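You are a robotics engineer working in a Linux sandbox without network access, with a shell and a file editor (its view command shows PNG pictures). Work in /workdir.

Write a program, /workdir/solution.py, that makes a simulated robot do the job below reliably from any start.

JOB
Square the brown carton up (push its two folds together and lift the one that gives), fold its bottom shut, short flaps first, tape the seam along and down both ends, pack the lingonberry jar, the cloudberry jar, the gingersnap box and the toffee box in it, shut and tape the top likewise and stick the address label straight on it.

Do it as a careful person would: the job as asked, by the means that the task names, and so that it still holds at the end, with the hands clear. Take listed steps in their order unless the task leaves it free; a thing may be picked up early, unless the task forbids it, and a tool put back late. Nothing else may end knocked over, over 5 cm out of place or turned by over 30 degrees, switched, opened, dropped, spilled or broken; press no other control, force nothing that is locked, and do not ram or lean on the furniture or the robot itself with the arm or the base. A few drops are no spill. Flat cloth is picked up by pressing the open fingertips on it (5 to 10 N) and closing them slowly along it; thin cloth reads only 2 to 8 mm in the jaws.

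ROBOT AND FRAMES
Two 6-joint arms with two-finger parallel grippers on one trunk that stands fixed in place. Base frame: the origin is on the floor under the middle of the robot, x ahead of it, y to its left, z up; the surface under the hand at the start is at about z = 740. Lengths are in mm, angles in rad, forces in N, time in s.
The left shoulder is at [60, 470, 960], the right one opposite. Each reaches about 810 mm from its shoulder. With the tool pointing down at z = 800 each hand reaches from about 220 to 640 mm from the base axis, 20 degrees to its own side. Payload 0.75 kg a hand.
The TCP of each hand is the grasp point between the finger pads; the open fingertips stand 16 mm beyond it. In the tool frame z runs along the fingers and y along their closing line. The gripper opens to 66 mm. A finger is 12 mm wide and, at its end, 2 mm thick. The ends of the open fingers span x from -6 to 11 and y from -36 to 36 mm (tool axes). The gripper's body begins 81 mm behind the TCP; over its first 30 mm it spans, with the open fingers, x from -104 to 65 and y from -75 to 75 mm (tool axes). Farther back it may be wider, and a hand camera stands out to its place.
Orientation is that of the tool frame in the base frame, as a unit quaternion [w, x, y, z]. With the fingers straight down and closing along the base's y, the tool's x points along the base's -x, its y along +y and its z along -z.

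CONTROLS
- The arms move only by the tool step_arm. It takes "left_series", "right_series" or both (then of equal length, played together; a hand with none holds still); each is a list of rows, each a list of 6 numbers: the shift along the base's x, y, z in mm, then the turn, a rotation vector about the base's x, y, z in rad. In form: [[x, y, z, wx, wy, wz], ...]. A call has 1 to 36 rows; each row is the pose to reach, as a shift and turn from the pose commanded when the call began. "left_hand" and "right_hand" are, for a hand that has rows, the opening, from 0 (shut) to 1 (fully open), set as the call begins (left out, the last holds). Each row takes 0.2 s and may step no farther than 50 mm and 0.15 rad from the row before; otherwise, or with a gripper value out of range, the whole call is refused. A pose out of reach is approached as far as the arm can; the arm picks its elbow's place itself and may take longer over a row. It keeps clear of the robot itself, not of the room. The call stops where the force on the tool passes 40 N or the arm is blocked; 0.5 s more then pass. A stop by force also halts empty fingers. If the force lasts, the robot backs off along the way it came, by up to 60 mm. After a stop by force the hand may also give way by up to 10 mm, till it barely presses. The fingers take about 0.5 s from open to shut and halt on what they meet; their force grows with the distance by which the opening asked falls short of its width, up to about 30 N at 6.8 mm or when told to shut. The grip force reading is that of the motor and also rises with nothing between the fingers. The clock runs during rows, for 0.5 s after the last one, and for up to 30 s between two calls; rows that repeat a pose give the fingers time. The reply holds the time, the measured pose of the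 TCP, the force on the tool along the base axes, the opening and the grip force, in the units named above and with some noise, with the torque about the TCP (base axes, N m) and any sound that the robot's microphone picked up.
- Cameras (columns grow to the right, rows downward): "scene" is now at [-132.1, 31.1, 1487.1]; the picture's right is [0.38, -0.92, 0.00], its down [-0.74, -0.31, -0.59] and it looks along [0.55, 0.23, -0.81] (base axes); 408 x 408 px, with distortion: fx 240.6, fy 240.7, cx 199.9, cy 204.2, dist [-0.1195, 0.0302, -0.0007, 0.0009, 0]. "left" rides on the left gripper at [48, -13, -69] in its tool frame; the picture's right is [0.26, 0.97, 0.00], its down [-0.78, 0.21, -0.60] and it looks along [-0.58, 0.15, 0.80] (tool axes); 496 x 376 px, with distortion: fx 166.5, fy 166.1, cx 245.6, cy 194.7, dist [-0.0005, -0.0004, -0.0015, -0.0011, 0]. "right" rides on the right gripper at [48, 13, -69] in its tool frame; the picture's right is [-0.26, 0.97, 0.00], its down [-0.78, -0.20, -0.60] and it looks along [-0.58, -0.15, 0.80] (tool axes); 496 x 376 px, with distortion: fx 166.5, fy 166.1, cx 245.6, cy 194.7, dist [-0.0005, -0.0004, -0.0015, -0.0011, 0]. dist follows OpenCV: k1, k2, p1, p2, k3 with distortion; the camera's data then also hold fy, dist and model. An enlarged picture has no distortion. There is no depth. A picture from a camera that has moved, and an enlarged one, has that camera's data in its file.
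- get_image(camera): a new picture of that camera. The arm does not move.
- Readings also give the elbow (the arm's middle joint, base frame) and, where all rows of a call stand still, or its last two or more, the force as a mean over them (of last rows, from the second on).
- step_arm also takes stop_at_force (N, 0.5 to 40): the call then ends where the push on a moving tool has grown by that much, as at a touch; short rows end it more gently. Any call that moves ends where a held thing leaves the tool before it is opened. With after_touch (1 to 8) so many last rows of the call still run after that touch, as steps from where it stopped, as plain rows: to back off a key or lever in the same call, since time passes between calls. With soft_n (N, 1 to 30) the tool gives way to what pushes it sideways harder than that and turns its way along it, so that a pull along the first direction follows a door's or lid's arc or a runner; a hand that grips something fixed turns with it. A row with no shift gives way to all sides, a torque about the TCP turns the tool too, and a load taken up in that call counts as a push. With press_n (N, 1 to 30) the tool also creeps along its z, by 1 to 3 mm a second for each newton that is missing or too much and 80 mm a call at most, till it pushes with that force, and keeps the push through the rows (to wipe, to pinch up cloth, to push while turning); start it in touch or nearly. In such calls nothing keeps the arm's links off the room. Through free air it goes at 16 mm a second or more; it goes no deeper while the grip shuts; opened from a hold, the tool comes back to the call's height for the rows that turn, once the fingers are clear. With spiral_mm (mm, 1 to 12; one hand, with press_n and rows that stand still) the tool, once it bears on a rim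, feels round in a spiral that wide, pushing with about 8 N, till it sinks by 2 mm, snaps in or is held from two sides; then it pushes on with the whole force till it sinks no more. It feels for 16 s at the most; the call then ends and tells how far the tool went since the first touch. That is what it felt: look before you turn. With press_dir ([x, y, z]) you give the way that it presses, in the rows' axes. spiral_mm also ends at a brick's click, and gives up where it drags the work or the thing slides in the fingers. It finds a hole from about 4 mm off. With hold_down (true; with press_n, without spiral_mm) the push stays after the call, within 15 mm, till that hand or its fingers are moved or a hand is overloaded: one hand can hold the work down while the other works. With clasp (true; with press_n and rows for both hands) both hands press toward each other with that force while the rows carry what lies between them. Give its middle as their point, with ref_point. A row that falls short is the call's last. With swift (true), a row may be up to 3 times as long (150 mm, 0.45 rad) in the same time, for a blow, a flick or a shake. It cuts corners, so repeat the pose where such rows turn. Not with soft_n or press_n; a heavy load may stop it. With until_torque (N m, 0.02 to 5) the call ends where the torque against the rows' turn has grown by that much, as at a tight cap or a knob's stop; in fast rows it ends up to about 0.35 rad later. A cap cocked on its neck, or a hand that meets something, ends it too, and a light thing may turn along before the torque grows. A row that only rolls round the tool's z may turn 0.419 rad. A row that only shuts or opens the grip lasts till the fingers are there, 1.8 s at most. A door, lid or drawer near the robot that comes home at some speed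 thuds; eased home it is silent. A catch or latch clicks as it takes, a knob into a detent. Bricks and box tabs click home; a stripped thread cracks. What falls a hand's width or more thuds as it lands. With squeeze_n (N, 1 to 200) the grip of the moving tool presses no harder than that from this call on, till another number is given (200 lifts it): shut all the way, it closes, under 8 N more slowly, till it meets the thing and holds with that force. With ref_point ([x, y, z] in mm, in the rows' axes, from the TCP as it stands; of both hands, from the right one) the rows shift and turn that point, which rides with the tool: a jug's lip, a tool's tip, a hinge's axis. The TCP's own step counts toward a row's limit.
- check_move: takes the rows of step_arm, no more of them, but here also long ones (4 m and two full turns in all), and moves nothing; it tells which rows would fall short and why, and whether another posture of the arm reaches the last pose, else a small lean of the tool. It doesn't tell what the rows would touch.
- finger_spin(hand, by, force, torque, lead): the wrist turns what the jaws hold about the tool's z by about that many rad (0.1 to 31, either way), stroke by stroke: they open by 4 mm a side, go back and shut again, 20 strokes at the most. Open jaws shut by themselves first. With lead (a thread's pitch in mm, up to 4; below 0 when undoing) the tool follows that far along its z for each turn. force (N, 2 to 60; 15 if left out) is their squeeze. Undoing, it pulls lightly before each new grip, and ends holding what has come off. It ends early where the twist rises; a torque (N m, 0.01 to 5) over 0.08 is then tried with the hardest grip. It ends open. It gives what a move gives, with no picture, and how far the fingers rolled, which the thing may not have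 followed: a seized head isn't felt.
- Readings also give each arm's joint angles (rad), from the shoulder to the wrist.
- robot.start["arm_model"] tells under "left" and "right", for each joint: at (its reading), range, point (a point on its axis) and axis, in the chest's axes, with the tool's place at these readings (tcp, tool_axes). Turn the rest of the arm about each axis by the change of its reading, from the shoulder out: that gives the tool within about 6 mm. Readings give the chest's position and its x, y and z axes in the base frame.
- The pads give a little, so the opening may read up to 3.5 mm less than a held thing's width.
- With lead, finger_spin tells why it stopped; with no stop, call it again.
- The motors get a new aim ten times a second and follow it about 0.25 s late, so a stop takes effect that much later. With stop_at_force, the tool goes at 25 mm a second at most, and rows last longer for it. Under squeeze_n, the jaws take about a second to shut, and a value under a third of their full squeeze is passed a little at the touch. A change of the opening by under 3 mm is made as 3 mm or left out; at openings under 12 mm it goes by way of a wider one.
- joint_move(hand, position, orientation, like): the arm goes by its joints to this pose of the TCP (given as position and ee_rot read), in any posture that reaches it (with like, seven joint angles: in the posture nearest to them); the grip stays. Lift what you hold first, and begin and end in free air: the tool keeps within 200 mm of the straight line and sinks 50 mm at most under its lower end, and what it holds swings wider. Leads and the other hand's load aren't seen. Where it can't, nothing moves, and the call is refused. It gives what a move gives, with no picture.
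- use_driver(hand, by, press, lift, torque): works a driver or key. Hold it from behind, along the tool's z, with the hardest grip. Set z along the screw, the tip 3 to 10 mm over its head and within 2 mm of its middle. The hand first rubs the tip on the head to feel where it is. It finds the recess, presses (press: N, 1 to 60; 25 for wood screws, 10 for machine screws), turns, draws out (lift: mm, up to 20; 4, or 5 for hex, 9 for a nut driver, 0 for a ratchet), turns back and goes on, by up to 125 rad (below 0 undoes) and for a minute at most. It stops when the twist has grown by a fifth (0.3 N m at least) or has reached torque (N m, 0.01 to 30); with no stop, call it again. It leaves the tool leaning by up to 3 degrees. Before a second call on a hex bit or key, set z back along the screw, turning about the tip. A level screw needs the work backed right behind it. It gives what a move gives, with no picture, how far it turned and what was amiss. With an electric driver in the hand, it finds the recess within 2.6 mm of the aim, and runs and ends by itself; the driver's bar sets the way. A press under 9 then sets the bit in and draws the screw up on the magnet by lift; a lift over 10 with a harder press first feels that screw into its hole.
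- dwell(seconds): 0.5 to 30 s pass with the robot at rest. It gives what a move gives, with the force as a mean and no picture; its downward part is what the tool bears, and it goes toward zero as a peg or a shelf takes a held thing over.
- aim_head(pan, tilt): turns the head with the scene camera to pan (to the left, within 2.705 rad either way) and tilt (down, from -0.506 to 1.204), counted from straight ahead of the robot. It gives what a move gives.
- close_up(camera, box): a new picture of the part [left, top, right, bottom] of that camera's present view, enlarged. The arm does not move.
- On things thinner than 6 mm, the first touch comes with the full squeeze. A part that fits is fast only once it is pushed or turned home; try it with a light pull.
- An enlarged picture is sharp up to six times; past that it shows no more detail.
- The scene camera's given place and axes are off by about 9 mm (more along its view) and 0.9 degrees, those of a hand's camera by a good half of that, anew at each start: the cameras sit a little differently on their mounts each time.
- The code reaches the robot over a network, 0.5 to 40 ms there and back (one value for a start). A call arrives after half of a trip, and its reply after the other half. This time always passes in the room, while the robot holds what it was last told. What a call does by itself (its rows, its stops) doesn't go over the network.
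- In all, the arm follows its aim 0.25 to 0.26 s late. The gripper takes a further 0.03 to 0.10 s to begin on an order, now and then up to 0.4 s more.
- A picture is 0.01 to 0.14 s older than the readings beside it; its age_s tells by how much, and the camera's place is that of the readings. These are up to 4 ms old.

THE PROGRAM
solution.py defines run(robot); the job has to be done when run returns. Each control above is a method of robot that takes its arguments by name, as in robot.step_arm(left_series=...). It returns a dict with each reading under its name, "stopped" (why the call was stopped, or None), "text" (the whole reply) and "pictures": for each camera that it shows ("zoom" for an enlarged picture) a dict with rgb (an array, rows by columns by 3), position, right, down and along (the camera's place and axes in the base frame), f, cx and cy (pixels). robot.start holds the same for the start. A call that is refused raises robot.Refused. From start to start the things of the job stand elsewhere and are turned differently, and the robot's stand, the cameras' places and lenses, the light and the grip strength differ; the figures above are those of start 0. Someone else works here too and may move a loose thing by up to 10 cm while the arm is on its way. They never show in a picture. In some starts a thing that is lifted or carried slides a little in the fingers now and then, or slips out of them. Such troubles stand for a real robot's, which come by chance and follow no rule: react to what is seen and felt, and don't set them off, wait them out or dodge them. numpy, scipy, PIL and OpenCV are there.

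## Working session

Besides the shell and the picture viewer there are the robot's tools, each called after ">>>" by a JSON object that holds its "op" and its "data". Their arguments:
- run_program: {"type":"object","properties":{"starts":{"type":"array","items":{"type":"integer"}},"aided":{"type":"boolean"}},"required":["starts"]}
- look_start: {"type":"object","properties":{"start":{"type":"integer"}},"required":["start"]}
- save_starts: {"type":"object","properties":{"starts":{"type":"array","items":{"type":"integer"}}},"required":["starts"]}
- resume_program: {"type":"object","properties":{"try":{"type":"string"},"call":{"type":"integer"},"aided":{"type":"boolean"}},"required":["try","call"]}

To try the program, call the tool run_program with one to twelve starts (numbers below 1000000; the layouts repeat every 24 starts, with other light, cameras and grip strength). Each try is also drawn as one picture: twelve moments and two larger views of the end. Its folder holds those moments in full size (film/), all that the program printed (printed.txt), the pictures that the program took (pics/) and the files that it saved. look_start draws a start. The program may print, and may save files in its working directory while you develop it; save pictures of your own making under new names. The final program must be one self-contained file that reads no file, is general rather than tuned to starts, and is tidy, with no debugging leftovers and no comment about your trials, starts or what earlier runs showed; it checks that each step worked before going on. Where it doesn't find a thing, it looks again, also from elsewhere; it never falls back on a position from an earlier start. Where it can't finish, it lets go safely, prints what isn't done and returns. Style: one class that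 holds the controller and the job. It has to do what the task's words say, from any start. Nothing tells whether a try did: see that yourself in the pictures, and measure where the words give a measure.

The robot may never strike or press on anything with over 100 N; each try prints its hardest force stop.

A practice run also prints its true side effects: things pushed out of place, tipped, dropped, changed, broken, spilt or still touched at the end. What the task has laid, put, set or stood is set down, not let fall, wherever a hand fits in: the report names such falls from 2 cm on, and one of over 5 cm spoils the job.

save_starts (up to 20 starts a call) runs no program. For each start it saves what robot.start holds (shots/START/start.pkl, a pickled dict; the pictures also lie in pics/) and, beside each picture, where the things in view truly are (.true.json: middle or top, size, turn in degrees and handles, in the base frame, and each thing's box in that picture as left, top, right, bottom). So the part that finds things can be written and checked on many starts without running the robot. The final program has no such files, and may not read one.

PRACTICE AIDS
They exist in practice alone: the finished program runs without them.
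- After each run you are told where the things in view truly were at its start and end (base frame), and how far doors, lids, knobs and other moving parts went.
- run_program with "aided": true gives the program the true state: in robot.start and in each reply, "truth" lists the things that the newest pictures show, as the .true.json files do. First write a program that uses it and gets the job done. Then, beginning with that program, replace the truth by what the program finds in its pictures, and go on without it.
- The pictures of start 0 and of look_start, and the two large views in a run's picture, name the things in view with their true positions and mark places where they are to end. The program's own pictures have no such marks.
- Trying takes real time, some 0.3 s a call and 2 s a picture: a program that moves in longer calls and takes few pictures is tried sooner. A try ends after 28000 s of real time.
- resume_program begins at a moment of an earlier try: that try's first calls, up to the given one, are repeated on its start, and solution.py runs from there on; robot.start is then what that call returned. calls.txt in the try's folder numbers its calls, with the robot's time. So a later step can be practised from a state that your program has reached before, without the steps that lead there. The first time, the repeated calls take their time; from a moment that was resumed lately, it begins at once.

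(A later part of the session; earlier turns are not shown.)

```bash
cd /workdir/dev; wc -l c*.py dev.py; cat c5_job.py
```

```text
   273 c0_geom.py
   210 c1_motion.py
   148 c2_cal.py
   228 c3_plan.py
   523 c4_shape.py
   594 c5_job.py
   222 c6_see.py
    87 c7_fit.py
   172 c8_look.py
    60 cal.py
    13 cl.py
     7 cp.py
     8 cs.py
   163 dev.py
  2708 total

class Job:
    # ------------------------------------------------------- what steps share

    def pick(self, what, ways, grips, touch=(), without=(), **options):
        """The way with the most room for a step: its key, its paths and the postures in which it begins."""
        room, key, paths, tracks = self.choose(ways, self.obstacles('carton', *without), list(touch), openings=for_both(grips), **options)
        if room < -8:
            raise Failed(f'there is no room to {what}')
        return key, paths, {h: t[0] for h, t in tracks.items()}

    def begin(self, starts, opening):
        """Bring hands to where a step begins; a hand that has no part in it waits aside."""
        self.park(*[h for h in HANDS if h not in starts])
        self.travel(starts, {h: for_both(opening)[h] for h in starts})

    def go_to_carton(self, starts, opening):
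        self.begin(starts, opening)
        self.confirm_carton()

    def leave_carton(self, expected, *others):
        self.set_carton(expected)
        self.park(*HANDS)
        self.see_carton(*others)

    def work(self, poses, **options):
        """Follow poses that are given in the carton's floor frame."""
        self.follow(on_floor(self.carton, poses), **options)

    def press(self, poses, stride, **options):
        """The same where the hands may be held up; says whether they may still press harder."""
        went = self.play(self.trace(on_floor(self.carton, poses), stride), **options)
        return went and max(np.linalg.norm(self.reading[h + '_ft_force']) for h in poses[0]) < 31

    def rise(self, hands, by, stride=12):
        self.follow({h: [raised(self.aimed(h), by)] for h in hands}, stride=stride)

    def across(self):
        """From the left fingertips to the right ones."""
        return np.subtract(*[position + axes @ TOE for position, axes in map(self.pose, HANDS[::-1])])

    def reach_across(self):
        return np.linalg.norm(self.across())

    def come_down(self, hand, name, pose):
        """Lower the open hand round a thing, looking on the way whether it is still there; gives the pose reached."""
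        shift = self.confirm(name, hand)
        self.follow({hand: [raised((pose[0] + shift, pose[1]), 36)]})
        self.settle(hand, within=2.5)
        pose = pose[0] + self.confirm(name, hand, shift), pose[1]
        self.follow({hand: [raised(pose, 33), pose]}, stride=8)
        if self.lag(hand)[2] < -12:
            raise Failed(f'the hand has come down on the {name}')
        return pose

    def touch_down(self, poses):
        """Lower the hands to about these poses, till they bear on something; gives how far each then is above its pose."""
        def pressing(hand):
            return vec(-self.lag(hand)[2] / 3.5, self.reading[hand + '_ft_force'][2] / 9)

        self.work([lifted(poses, 22)])
        self.work([lifted(poses, 7)], stride=4, rest=1)
        free, loose = {h: pressing(h) for h in poses}, list(poses)
        for height in np.arange(5, -18, -2):
            self.work([{h: raised(poses[h], height) for h in loose}], rest=1)
            loose = [h for h in loose if (pressing(h) - free[h]).max() < 1]
            if not loose:
                return {h: self.pose(h)[0][2] - TABLE - poses[h][0][2] for h in poses}
        raise Failed('a hand finds nothing to bear on')

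    # ---------------------------------------------------------- squaring it up

    def squaring(self):
        """Where the flat carton is to be squared up, and how far it is shoved meanwhile."""
        if 'flat' not in self.places:
            self.places['flat'] = self.squaring_place(self.carton)[1]
        if self.places['flat'] is None:
            raise Failed('there is no room to square the carton up')
        return self.places['flat']

    def drag(self):
        goal = self.squaring()[0]
        _, paths, starts = self.pick('drag the carton', self.drag_ways(self.carton, goal), 66)
        self.go_to_carton(starts, 66)
        level = self.touch_down({h: relative(self.carton['floor'], path[1]) for h, path in paths.items()})
        self.follow({h: [raised(pose, level[h] - 1.5) for pose in path[2:]] for h, path in paths.items()}, stride=7, press_n=8, press_dir=[0, 0, -1])
        self.rise(paths, 65)
        for hand in paths:
            self.take_in(hand, 1.0)
        self.leave_carton(goal, self.carton)

    def square_up(self):
        before, lean = self.carton, self.carton['lean']
        shove = self.squaring()[1] if lean < FLAT else 0
        keys, paths, starts = self.pick('square the carton up', self.square_ways(self.carton, shove), 0)
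        self.go_to_carton(starts, 0)
        if lean >= FLAT:
            self.touch_down({'left': raised(relative(self.carton['floor'], paths['left'][1]), -1)})
            self.follow({'right': paths['right'][1:2]})
        elif self.lift_fold(shove, keys, (7.8, 6.5, 9.0)[self.tries['square_up', None] % 3 - 1]):
            lean = 60
        else:
            return self.leave_carton(before, *leaning(before))
        self.bend_over(shove, keys, lean)
        self.leave_carton(squared(before, shove), *leaning(before))

    def lift_fold(self, shove, keys, height):
        """Push the flat carton's folds together, the right one at this height, and lift it; says whether it came up."""
        def at(lean, squeeze, sink=2.5):
            return {h: raised(self.at_fold(h, lean, squeeze, shove, *keys[h]), level[h] - sink * (h == 'left')) for h in HANDS}

        level = dict.fromkeys(HANDS, 0.0)
        level = self.touch_down({h: raised(pose, -(pose[0] + pose[1] @ HEEL)[2]) for h, pose in at(2, -12).items()})
        lean = math.degrees((height - 2) / 140)
        self.work([at(lean, -12)], stride=1)
        self.settle('right', within=0.7)
        pressed, flat = 0.0, None
        for squeeze in range(5, 56, 3):
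            gentle = self.press([at(lean + 0.24 * max(0.0, pressed - 5), squeeze)], 4, rest=1)
            pressed = self.reach_across() - 340 + squeeze
            if pressed > 8:
                flat = flat or self.reach_across()
                if self.reach_across() < flat - 3:
                    break
                if pressed > 40 or not gentle:
                    self.call('dwell', seconds=3)
                    break
        self.press([at(22, 0.7 * squeeze), at(35, 0.35 * squeeze)], 6)
        if self.has_opened():
            self.work([at(48, 4), at(60, 2, 0)], stride=6)
            return True
        if self.reach_across() > 334:
            self.press([at(22, 0.4 * squeeze), at(4, 0.4 * squeeze), at(4, -14)], 6)
        else:
            self.rise(['right'], 30)
            self.work([at(45, -12)], stride=6)
        self.rise(HANDS, 60)
        return False

    def bend_over(self, shove, keys, lean):
        """Take the carton well past square, so that it is about square when it has sprung back."""
        def at(*leans):
            return [{h: self.at_fold(h, a, 2 * (a < 85), shove, *keys[h]) for h in HANDS} for a in leans]

        self.work(at(*[a for a in (20, 35, 48, 60, 70, 80, 88, 95, 102, 110, 120) if a > min(lean, 119)]), stride=6)
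        for lean in (130, 138, 146):
            if not self.press(at(lean), 6):
                break
        self.work(at(lean - 12, 110, 100, 89), stride=8)
        self.work([{h: (p + vec(SIDE[h] * 14, 0, 6), r) for h, (p, r) in at(88)[0].items()}])

    # ------------------------------------------------------ carrying the carton

    def workplace(self):
        """The carton as it is to stand while its next end is shut."""
        top = UPRIGHT if BOTTOM_UP in self.taped else BOTTOM_UP
        if top not in self.places:
            self.places[top] = self.working_place(top)[1]
        if self.places[top] is None:
            raise Failed('there is no room to work on the carton')
        return self.places[top]

    def stand_up(self):
        """One carry toward the workplace: straight there, or first up on its end."""
        before, goal = self.carton, self.workplace()
        if before['top'] is None and min(self.carrying_room(before, goal), self.room_for(self.pinch_ways(before, goal), 30, 0)) < 6:
            goal, clasped = self.standing_place(before, goal['top'])[1] or (None, False)
            if goal is None:
                raise Failed('there is no room to stand the carton up')
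            if clasped:
                return self.roll(goal)
        _, paths, starts = self.pick('carry the carton', self.pinch_ways(before, goal), 30)
        (hand, path), = paths.items()
        self.go_to_carton(starts, 30)
        self.settle(hand)
        self.follow({hand: path[1:2]}, stride=8)
        self.grip({hand: 0})
        self.follow({hand: path[2:-2]}, stride=15)
        self.follow({hand: path[-2:-1]}, stride=4)
        self.grip({hand: 30})
        self.follow({hand: path[-1:]}, stride=12)
        self.leave_carton({**goal, 'upper': before['upper'].copy()}, before)

    def roll_over(self):
        goal = self.lying_place(self.carton)[1]
        if goal is None:
            raise Failed('there is no room to turn the carton over')
        self.roll(goal)

    def roll(self, goal):
        """Take the carton between both hands and roll it a quarter turn, to its goal."""
        before, force = self.carton, 9.0 if self.carton['top'] is None else 11.0
        _, paths, starts = self.pick('clasp the carton', self.clasp_ways(before, goal), CLASPING, kink=0.4)
        self.go_to_carton(starts, CLASPING)
        self.follow({h: p[1:2] for h, p in paths.items()})
        self.settle(*HANDS)
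        self.follow({h: p[2:3] for h, p in paths.items()}, stride=4)
        shift = dict.fromkeys(HANDS, 0.0)
        for k, part in ((2, 0.5), *zip(range(2, 13), [1] * 11)):
            axis, lags = unit(self.across()), {h: self.lag(h) - shift[h] for h in HANDS}
            if k > 2 or part == 1:
                shift = {h: shift[h] + 0.6 * (lags[h] - axis * (axis @ (lags[h] - lags[OTHER[h]])) / 2) for h in HANDS}
            self.push = {h: (TIP * UP, -SIDE[h] * part * force * axis @ p[k][1]) for h, p in paths.items()}
            self.follow({h: [(p[k][0] + shift[h], p[k][1])] for h, p in paths.items()}, stride=8, swing=0.06, rest=2 * (k == 2))
            self.note_clasp(paths, k)
            if self.reach_across() < 2 * END - 16:
                break
        self.bear(dict.fromkeys(HANDS))
        axis = unit(self.across())
        self.follow({h: [(self.aimed(h)[0] + SIDE[h] * 22 * axis, self.aimed(h)[1])] for h in HANDS}, stride=6)
        self.rise(HANDS, 50)
        self.leave_carton({**goal, 'lean': before['lean']}, before)

    # ---------------------------------------------------------------- the flaps

    def with_flaps(self, angle, *which):
        return {**self.carton, 'upper': np.where(np.isin(np.arange(4), which), angle, self.carton['upper'])}

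    def fold_short_flaps(self):
        def at(*angles):
            return [{h: self.at_short_flap(h, top, a, *keys[h]) for h in HANDS} for a in angles]

        top = self.carton['top']
        keys, _, starts = self.pick('fold the short flaps', self.short_flap_ways(self.carton), 66)
        self.go_to_carton(starts, 66)
        self.work(at(-25))
        self.work(at(*range(-15, 121, 15)), stride=10)
        self.work(at(135, 145, 155, 163) if top == BOTTOM_UP else at(135, 144), stride=4)
        self.call('dwell', seconds=4)
        self.work(at(125, 105, 80, 50), stride=12)
        self.rise(HANDS, 50)
        self.leave_carton(self.with_flaps(90 if top == BOTTOM_UP else 80, 1, 3))

    def fold_long_flaps(self):
        empty = self.carton['top'] == BOTTOM_UP
        (first, side, *_), paths, starts = self.pick('fold a long flap', self.first_flap_ways(self.carton), 50, carton_boxes(self.carton, *SIDES))
        second = OTHER[first]
        self.go_to_carton(starts, {first: ASTRIDE * empty, second: 30 if empty else 66})
        self.follow({h: p[1:2] for h, p in paths.items()}, stride=10)
        if empty:
            self.grip({second: 0})
        self.follow({first: paths[first][2:]}, stride=8)
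        self.bear({first: -22 * UP})
        if empty:
            self.grip({second: 30})
        self.follow({second: paths[second][:1]}, stride=12)
        self.set_carton(self.with_flaps(90, 1 + side))
        _, path, starts = self.pick('fold the other long flap', self.long_flap_ways(self.carton, second, -side), 0,
                                    self.arm_boxes(first, self.aim[first]), enough=10)
        paths.update(path)
        self.travel(starts, {second: 0})
        self.follow({second: paths[second][1:]}, stride=8)
        self.bear({second: -13 * UP})
        self.bear(dict.fromkeys(HANDS))
        self.follow({h: [p[-1], p[-2], p[-4], raised(p[-5], 10), raised(p[-5], 50)] for h, p in paths.items()}, stride=12)
        self.leave_carton(self.with_flaps(48, 0, 2))

    def splay(self):
        def at(*angles):
            return [{h: self.at_long_flap(h, UPRIGHT, a, 55, *keys[h], True) for h in HANDS} for a in angles]

        keys, _, starts = self.pick('bend the long flaps out', self.splay_ways(self.carton), 0)
        self.go_to_carton(starts, 0)
        self.work(at(20, *range(0, -111, -22)), stride=8)
        self.call('dwell', seconds=4)
        self.work(at(-85, -60, -35), stride=10)
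        self.rise(HANDS, 60)
        self.leave_carton(self.with_flaps(SPLAYED[0], 0, 2))

    # ------------------------------------------------------------------- taping

    def take_gun(self):
        self.see('gun')
        _, paths, starts = self.pick('take the tape gun', self.gun_ways(self.things['gun']), 45, without=('gun',), bends={'right': 1}, enough=5)
        self.begin(starts, 45)
        path = paths['right']
        self.come_down('right', 'gun', path[1])
        self.grip({'right': 0}, 5)
        if abs(self.width('right') - HANDLE) > 4:
            raise Failed('the hand has not got the tape gun by its handle')
        self.places.setdefault('gun', self.things['gun'])
        self.follow({'right': path[2:-1]}, stride=10, swing=0.06)
        del self.world['gun']
        self.set_grasp(GUN_GRASP)
        self.opening['right'] = HANDLE
        self.follow({'right': path[-1:]}, stride=12)

    def put_gun_back(self):
        """It is laid down the way it was taken up, so that its nose is on the table before the hand gets steep."""
        self.see_grasp()
        grasp = self.grasp
        self.set_grasp(None)
        ways = ((key, {'right': paths['right'][::-1]}) for key, paths in self.gun_ways(self.places['gun'], grasp))
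        key, _, starts = self.pick('put the tape gun back', ways, 45, bends={'right': 1}, enough=5)
        self.set_grasp(grasp)
        self.travel(starts, pace=0.6)
        self.see_grasp()
        path = dict(self.gun_ways(self.places['gun'], self.grasp))[key]['right'][::-1]
        self.follow({'right': path[1:2]}, stride=10)
        self.set_grasp(None)
        self.set_thing('gun', self.places['gun'])
        self.follow({'right': path[2:-1]}, stride=8, swing=0.06)
        self.grip({'right': 45}, 4)
        self.follow({'right': path[-1:]}, stride=12)
        self.park('right')
        self.see('gun')

    def roller(self):
        """The roller's middle in the carton's floor frame, as the arm's readings have it."""
        return relative(self.carton['floor'], within(within(self.pose('right'), self.grasp), (ROLLER, np.eye(3))))[0]

    def guide(self, *stations, force=0.0, **options):
        """Take the roller through stations (way, lean, off), pressing it on with about this force, and keep it to the seam.
        Pressed on, the gun swivels in the jaws till the roller lies flat, which then runs in line with the TCP."""
        poses = [self.at_seam(self.grasp, self.carton['top'], *s, self.steer, self.tilt) for s in stations]
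        normal = outline(self.carton['top'], stations[-1][0])[1]
        self.push['right'] = self.grasp[0] + self.grasp[1] @ ROLLER, -force * normal @ poses[-1][1]
        self.work([{'right': pose} for pose in poses], **options)
        stray = relative(self.carton['floor'], self.pose('right'))[0][1] - poses[-1][0][1] + self.steer if force > 6 else self.roller()[1]
        self.steer = np.clip(self.steer - 0.8 * stray, -12, 12)
        if self.width('right') < HANDLE - 8:
            raise Failed('the tape gun has slipped out')

    def stick(self, way, lean, most=25.0):
        """Press the roller on till the tape is heard to take, or with the most force; gives the force."""
        self.guide((way, lean, 8), stride=10, rest=1)
        self.guide((way, lean, 0), stride=3, rest=1)
        for force in np.arange(2.5, most + 0.1, 2.5):
            self.guide((way, lean, 0), force=force, rest=2)
            if 'rip' in self.heard():
                break
        return force

    def roll_on(self, force, *stations):
        """Roll the tape on through stations (way, lean), pressing harder where it isn't heard to run."""
        silent = 0
        for station in stations:
            self.guide((*station, 0), force=force, stride=6)
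            silent = 0 if 'rip' in self.heard() else silent + 1
            if silent > 1:
                raise Failed('the tape does not run')
            force += 4 * silent
        return force

    def hold_down(self, hold, clear):
        top = self.carton['top']
        self.travel({'left': self.posture('left', within(self.carton['floor'], self.on_top(top, clear + 20, *hold)))}, {'left': 66})
        self.work([{'left': self.on_top(top, z, *hold)} for z in (clear, -5)], stride=9)
        self.bear({'left': -20 * UP})

    def let_go(self):
        self.bear({'left': None})
        self.rise(['left'], 40, 9)
        self.set_carton(self.with_flaps(90, *range(4)))
        self.park('left')

    def tape(self):
        """One strip: up the right end, along the seam and down the left end, while the left hand holds the carton."""
        before, top, shut = self.carton, self.carton['top'], self.with_flaps(90, *range(4))
        self.take_gun()
        self.see_grasp()
        (lean, hold), _, starts = self.pick('tape the right end', self.first_end_ways(shut, self.grasp), {'left': 66, 'right': HANDLE},
                                            carton_boxes(shut), bends=TAPING)
        self.travel({'right': starts['right']}, pace=0.6)
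        self.confirm_carton()
        self.hold_down(hold, 45)
        self.see_grasp(True)
        self.steer = self.tilt = 0.0
        self.guide((FIRST - 12, lean, 0), force=self.stick(FIRST, lean) + 2, stride=6)
        self.guide((FIRST - 14, lean, 8), (112, lean, 14), stride=6)
        self.stick(130, lean)
        self.guide((128, lean, 12), (110, 0.7 * lean, 16), (92, -10, 16), stride=8)
        force = self.roll_on(self.stick(92, -10) + 5, (68, -5), (44, 0), (20, 0))
        self.let_go()
        self.roll_on(force, (-3, 5), (-26, 10), (-49, 10), (-72, 10), (-95, 10))
        _, lean, self.tilt, hold = self.last_end_way(self.carton, self.grasp, self.obstacles('carton'))
        self.steer = 0.0
        self.guide((-95, 15, 11), (-111, 35, 12), (-125, lean, 12), (-134, lean, 12), stride=7)
        self.hold_down(hold, 10)
        self.see_grasp()
        self.roll_on(self.stick(-134, lean, 15) + 2.5, (-151, lean), (LAST, lean))
        self.guide((LAST, lean, 16), stride=5)
        self.let_go()
        self.work([{'right': self.cutting(self.grasp, top)}], stride=10)
        self.put_gun_back()
        self.see_carton(before)
        if self.is_taped():
            self.taped.add(top)

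    # ------------------------------------------------------------------ packing

    def take_item(self, hand, name, dips):
        """Lift an item; gives the dip at which the hand holds it."""
        room, dip, paths, tracks = self.item_room(hand, name, self.things[name], dips, rolls=ROLLS)
        if room < -8:
            raise Failed(f'there is no room to take the {name}')
        self.begin({hand: tracks[hand][0]}, SIZES[name][1] + GAPE)
        on = self.come_down(hand, name, paths[hand][1])
        above = raised(on, 75)
        self.grip({hand: 0}, 6, squeeze_n=200 if 'jar' in name else 9)
        if not self.has_item(hand, name):
            raise Failed(f'the hand has not got the {name}')
        self.opening[hand] = SIZES[name][1]
        del self.world[name]
        self.load[hand] = name, self.things[name], [above, on]
        self.held[hand] = self.item_in_hand(name, dip)
        self.follow({hand: [above]}, stride=10)
        return dip

    def has_item(self, hand, name):
        return -(12 if 'jar' in name else 6) < self.width(hand) - SIZES[name][1] < 4

    def set_item(self, hand, name, frame, path):
        self.travel({hand: inverse(hand, *path[0], 1)[0]}, pace=0.8)
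        if not self.has_item(hand, name):
            raise Failed(f'the {name} has slipped out')
        self.follow({hand: path[1:-1] + [raised(path[-1], 12)]}, stride=12)
        self.settle(hand)
        self.follow({hand: path[-1:]}, stride=4)
        self.grip({hand: SIZES[name][1] + 10}, 4, squeeze_n=200)
        self.held[hand], self.load[hand] = [], None
        self.follow({hand: path[-2::-1]}, stride=10)
        self.set_thing(name, (frame[0], rz(yaw_of(frame))))
        self.note_set(hand, name)
        self.park(hand)

    def left_dips(self, name):
        """The most room that the left hand has to take an item, and the dips that leave it enough."""
        rooms = {dip: self.item_room('left', name, self.things[name], [dip], rolls=ROLLS)[0] for dip in (75, 60, 48, 88)}
        return max(rooms.values()), [dip for dip, room in rooms.items() if room >= min(3, max(rooms.values()) - 1)]

    def shift_item(self, name, place, dips):
        if place is None:
            raise Failed(f'there is no room to set the {name} down')
        _, dip, paths, _ = self.item_room('left', name, place, dips)
        self.take_item('left', name, [dip])
        self.set_item('left', name, place, paths['left'])

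    def set_aside(self, name):
        self.see(name)
        dips = self.left_dips(name)[1]
        self.shift_item(name, self.spare_place(name, dips)[1], dips)

    def unpacked(self):
        """The items that are still to go in: the boxes first, and from right to left."""
        return sorted(set(ITEMS) - set(self.packed), key=lambda name: ('jar' in name, self.things[name][0][1]))

    def pack(self):
        """Put the next item in, or pass it on to where the right hand can take it, or set a jar aside that hems it in."""
        name, *rest = self.unpacked()
        self.see(name)
        ways, frame = self.ways_in(name), self.things[name]
        right = self.item_room('right', name, frame, ways, rolls=ROLLS)[0]
        if right < 3:
            left, dips = self.left_dips(name)
            room, place = self.passing_place(name, dips, ways)
            jars = [jar for jar in rest if 'jar' in jar and np.linalg.norm(self.things[jar][0] - frame[0]) < 110]
            if jars and max(right, min(left, room)) < 1:
                return self.set_aside(jars[0])
            if min(left, room) > right + 2 and self.tries['pack', name] < 4:
                return self.shift_item(name, place, dips)
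        self.set_item('right', name, *ways[self.take_item('right', name, ways)])
        self.packed.append(name)
        self.see_carton()
        if len(self.packed) == len(ITEMS):
            self.world = {k: v for k, v in self.world.items() if k not in ITEMS}

    # ---------------------------------------------------------------- labelling

    def label(self):
        self.see('label')
        key, paths, starts = self.pick('take the label', self.peel_ways(self.things['label']), 20,
                                       self.world['label'] + self.world['carton'], ('label',))
        path = paths['left']
        self.begin(starts, 20)
        self.confirm('label')
        self.follow({'left': path[1:2]})
        self.settle('left')
        self.follow({'left': path[2:3]}, stride=6)
        self.grip({'left': 0}, 5)
        self.follow({'left': path[3:]}, stride=6)
        self.lay_label(key)
        self.labelled = self.find_label()

    def lay_label(self, key):
        """The label's free end is laid on first, and held by the right hand while the left one lets go."""
        def on(x, z=0.0):
            return {'right': raised(self.on_label(x, y, skew, dip), z)}

        y, free, slope = LABEL_PLACE, LABEL[1] - LABEL_PINCH, 33 - key[1]
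        skew, dip = self.pick('wipe the label', self.wipe_ways(y), 44, carton_boxes(self.carton))[0]
        self.travel({'left': self.posture('left', within(self.carton['floor'], self.over_top(key, y, 95, 0, 20)))}, pace=0.6)
        self.settle('left')
        for angles in ((38, 32), (26, 20), (14, 8, 2)):
            self.work([{'left': self.over_top(key, y, free * sin(a), np.interp(a, (5, 30), (slope, 0)), free * (1 - cos(a)) - 2)} for a in angles], stride=5)
        self.travel({'right': self.posture('right', within(self.carton['floor'], on(30, 40)['right']))}, {'right': 44})
        self.work([on(30, 2), on(30, -7)], stride=6)
        self.grip({'left': 13})
        self.work([{'left': self.over_top(key, y, height, slope, x)} for height, x in ((3, -28), (12, -60), (50, -70))], stride=5)
        self.work([on(30, 12)])
        self.park('left')
        for x in range(48, -49, -16):
            self.work([on(x, 10), on(x, -2)], stride=6)
            self.bear({'right': -10 * UP})
            self.push.clear()
            self.work([on(x, 10)], stride=6)
        self.work([on(-48, 22), on(50, 22)], grips={'right': 6})
        self.work([on(50, -4), on(-52, -4), on(-52, 30)], stride=6)
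        self.leave_carton(self.carton)

    # ------------------------------------------------------------------ the job

    def init_job(self):
        self.carton, self.places, self.load = None, {}, dict.fromkeys(HANDS)
        self.taped, self.packed, self.labelled = set(), [], False
        self.steer = self.tilt = 0.0
        self.tries = collections.Counter()

    def astray(self, place, step):
        """Whether the carton is too far from a place; the more often it was taken there, the less exact it has to be."""
        off, tries = relative(self.carton['floor'], place['floor']), self.tries[step, self.carton['top']]
        return tries < 4 and (np.linalg.norm(off[0]) > 14 + 7 * tries or abs(yaw_of(off)) > 5 + 2 * tries)

    def next_step(self):
        """What the carton, as it was last seen, needs next."""
        top, lean, flaps = (self.carton[k] for k in ('top', 'lean', 'upper'))
        if top is None:
            if lean < FLAT and self.astray(self.squaring()[0], 'drag'):
                return self.drag
            return self.square_up if lean < 74 else self.stand_up
        if top in self.taped:
            return self.roll_over if top == BOTTOM_UP else self.label
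        if not self.packed and np.abs(flaps).max() < 25 and self.astray(self.workplace(), 'stand_up'):
            return self.stand_up
        if top == UPRIGHT and len(self.packed) < len(ITEMS):
            return self.splay if max(flaps[::2]) > -35 and not self.packed else self.pack
        if min(flaps[::2]) > 25:
            return self.tape
        return self.fold_short_flaps if min(flaps[1::2]) < 62 else self.fold_long_flaps

    def let_everything_go(self):
        """After a mishap: put down what the hands carry, take them off the carton and bring them aside."""
        self.push.clear()
        if self.grasp is not None and self.width('right') < HANDLE - 8:
            self.set_grasp(None)
        for hand in HANDS:
            if self.load[hand] and not self.has_item(hand, self.load[hand][0]):
                self.held[hand], self.load[hand] = [], None
            if not self.held[hand]:
                self.grip({hand: np.clip(self.width(hand) + 16, 30, 66)}, squeeze_n=200)
        for hand in HANDS:
            with contextlib.suppress(Failed):
                self.rise([hand], 30)
                self.rise([hand], 50)
        self.park(*[h for h in HANDS if not self.held[h]])
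        if self.grasp is not None:
            self.put_gun_back()
        for hand in HANDS:
            if self.load[hand]:
                self.set_item(hand, *self.load[hand])

    def do_job(self):
        mishaps = 0
        while not self.labelled:
            try:
                step = self.next_step()
                key = step.__name__, self.unpacked()[0] if step == self.pack else self.carton['top']
                self.tries[key] += 1
                if self.tries[key] > 6:
                    break
                step()
            except Failed as mishap:
                print(f'Mishap: {mishap}.')
                mishaps += 1
                self.let_everything_go()
                if mishaps > 10:
                    break
                self.take_stock()

    def undone(self):
        steps = {'square the carton up': self.taped or (self.carton and self.carton['lean'] > 74), 'shut and tape the bottom': BOTTOM_UP in self.taped,
                 **{f'pack the {name}': name in self.packed for name in ITEMS},
                 'shut and tape the top': UPRIGHT in self.taped, 'stick the label on': self.labelled}
        return [step for step, done in steps.items() if not done]

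    def run(self):
        try:
            self.get_ready()
            self.do_job()
        except Failed as mishap:
            print(f'Giving up: {mishap}.')
        with contextlib.suppress(Failed):
            self.park(*HANDS)
        print('Not done: ' + ', '.join(self.undone()) + '.' if self.undone() else 'The carton is packed, taped and labelled.')
```

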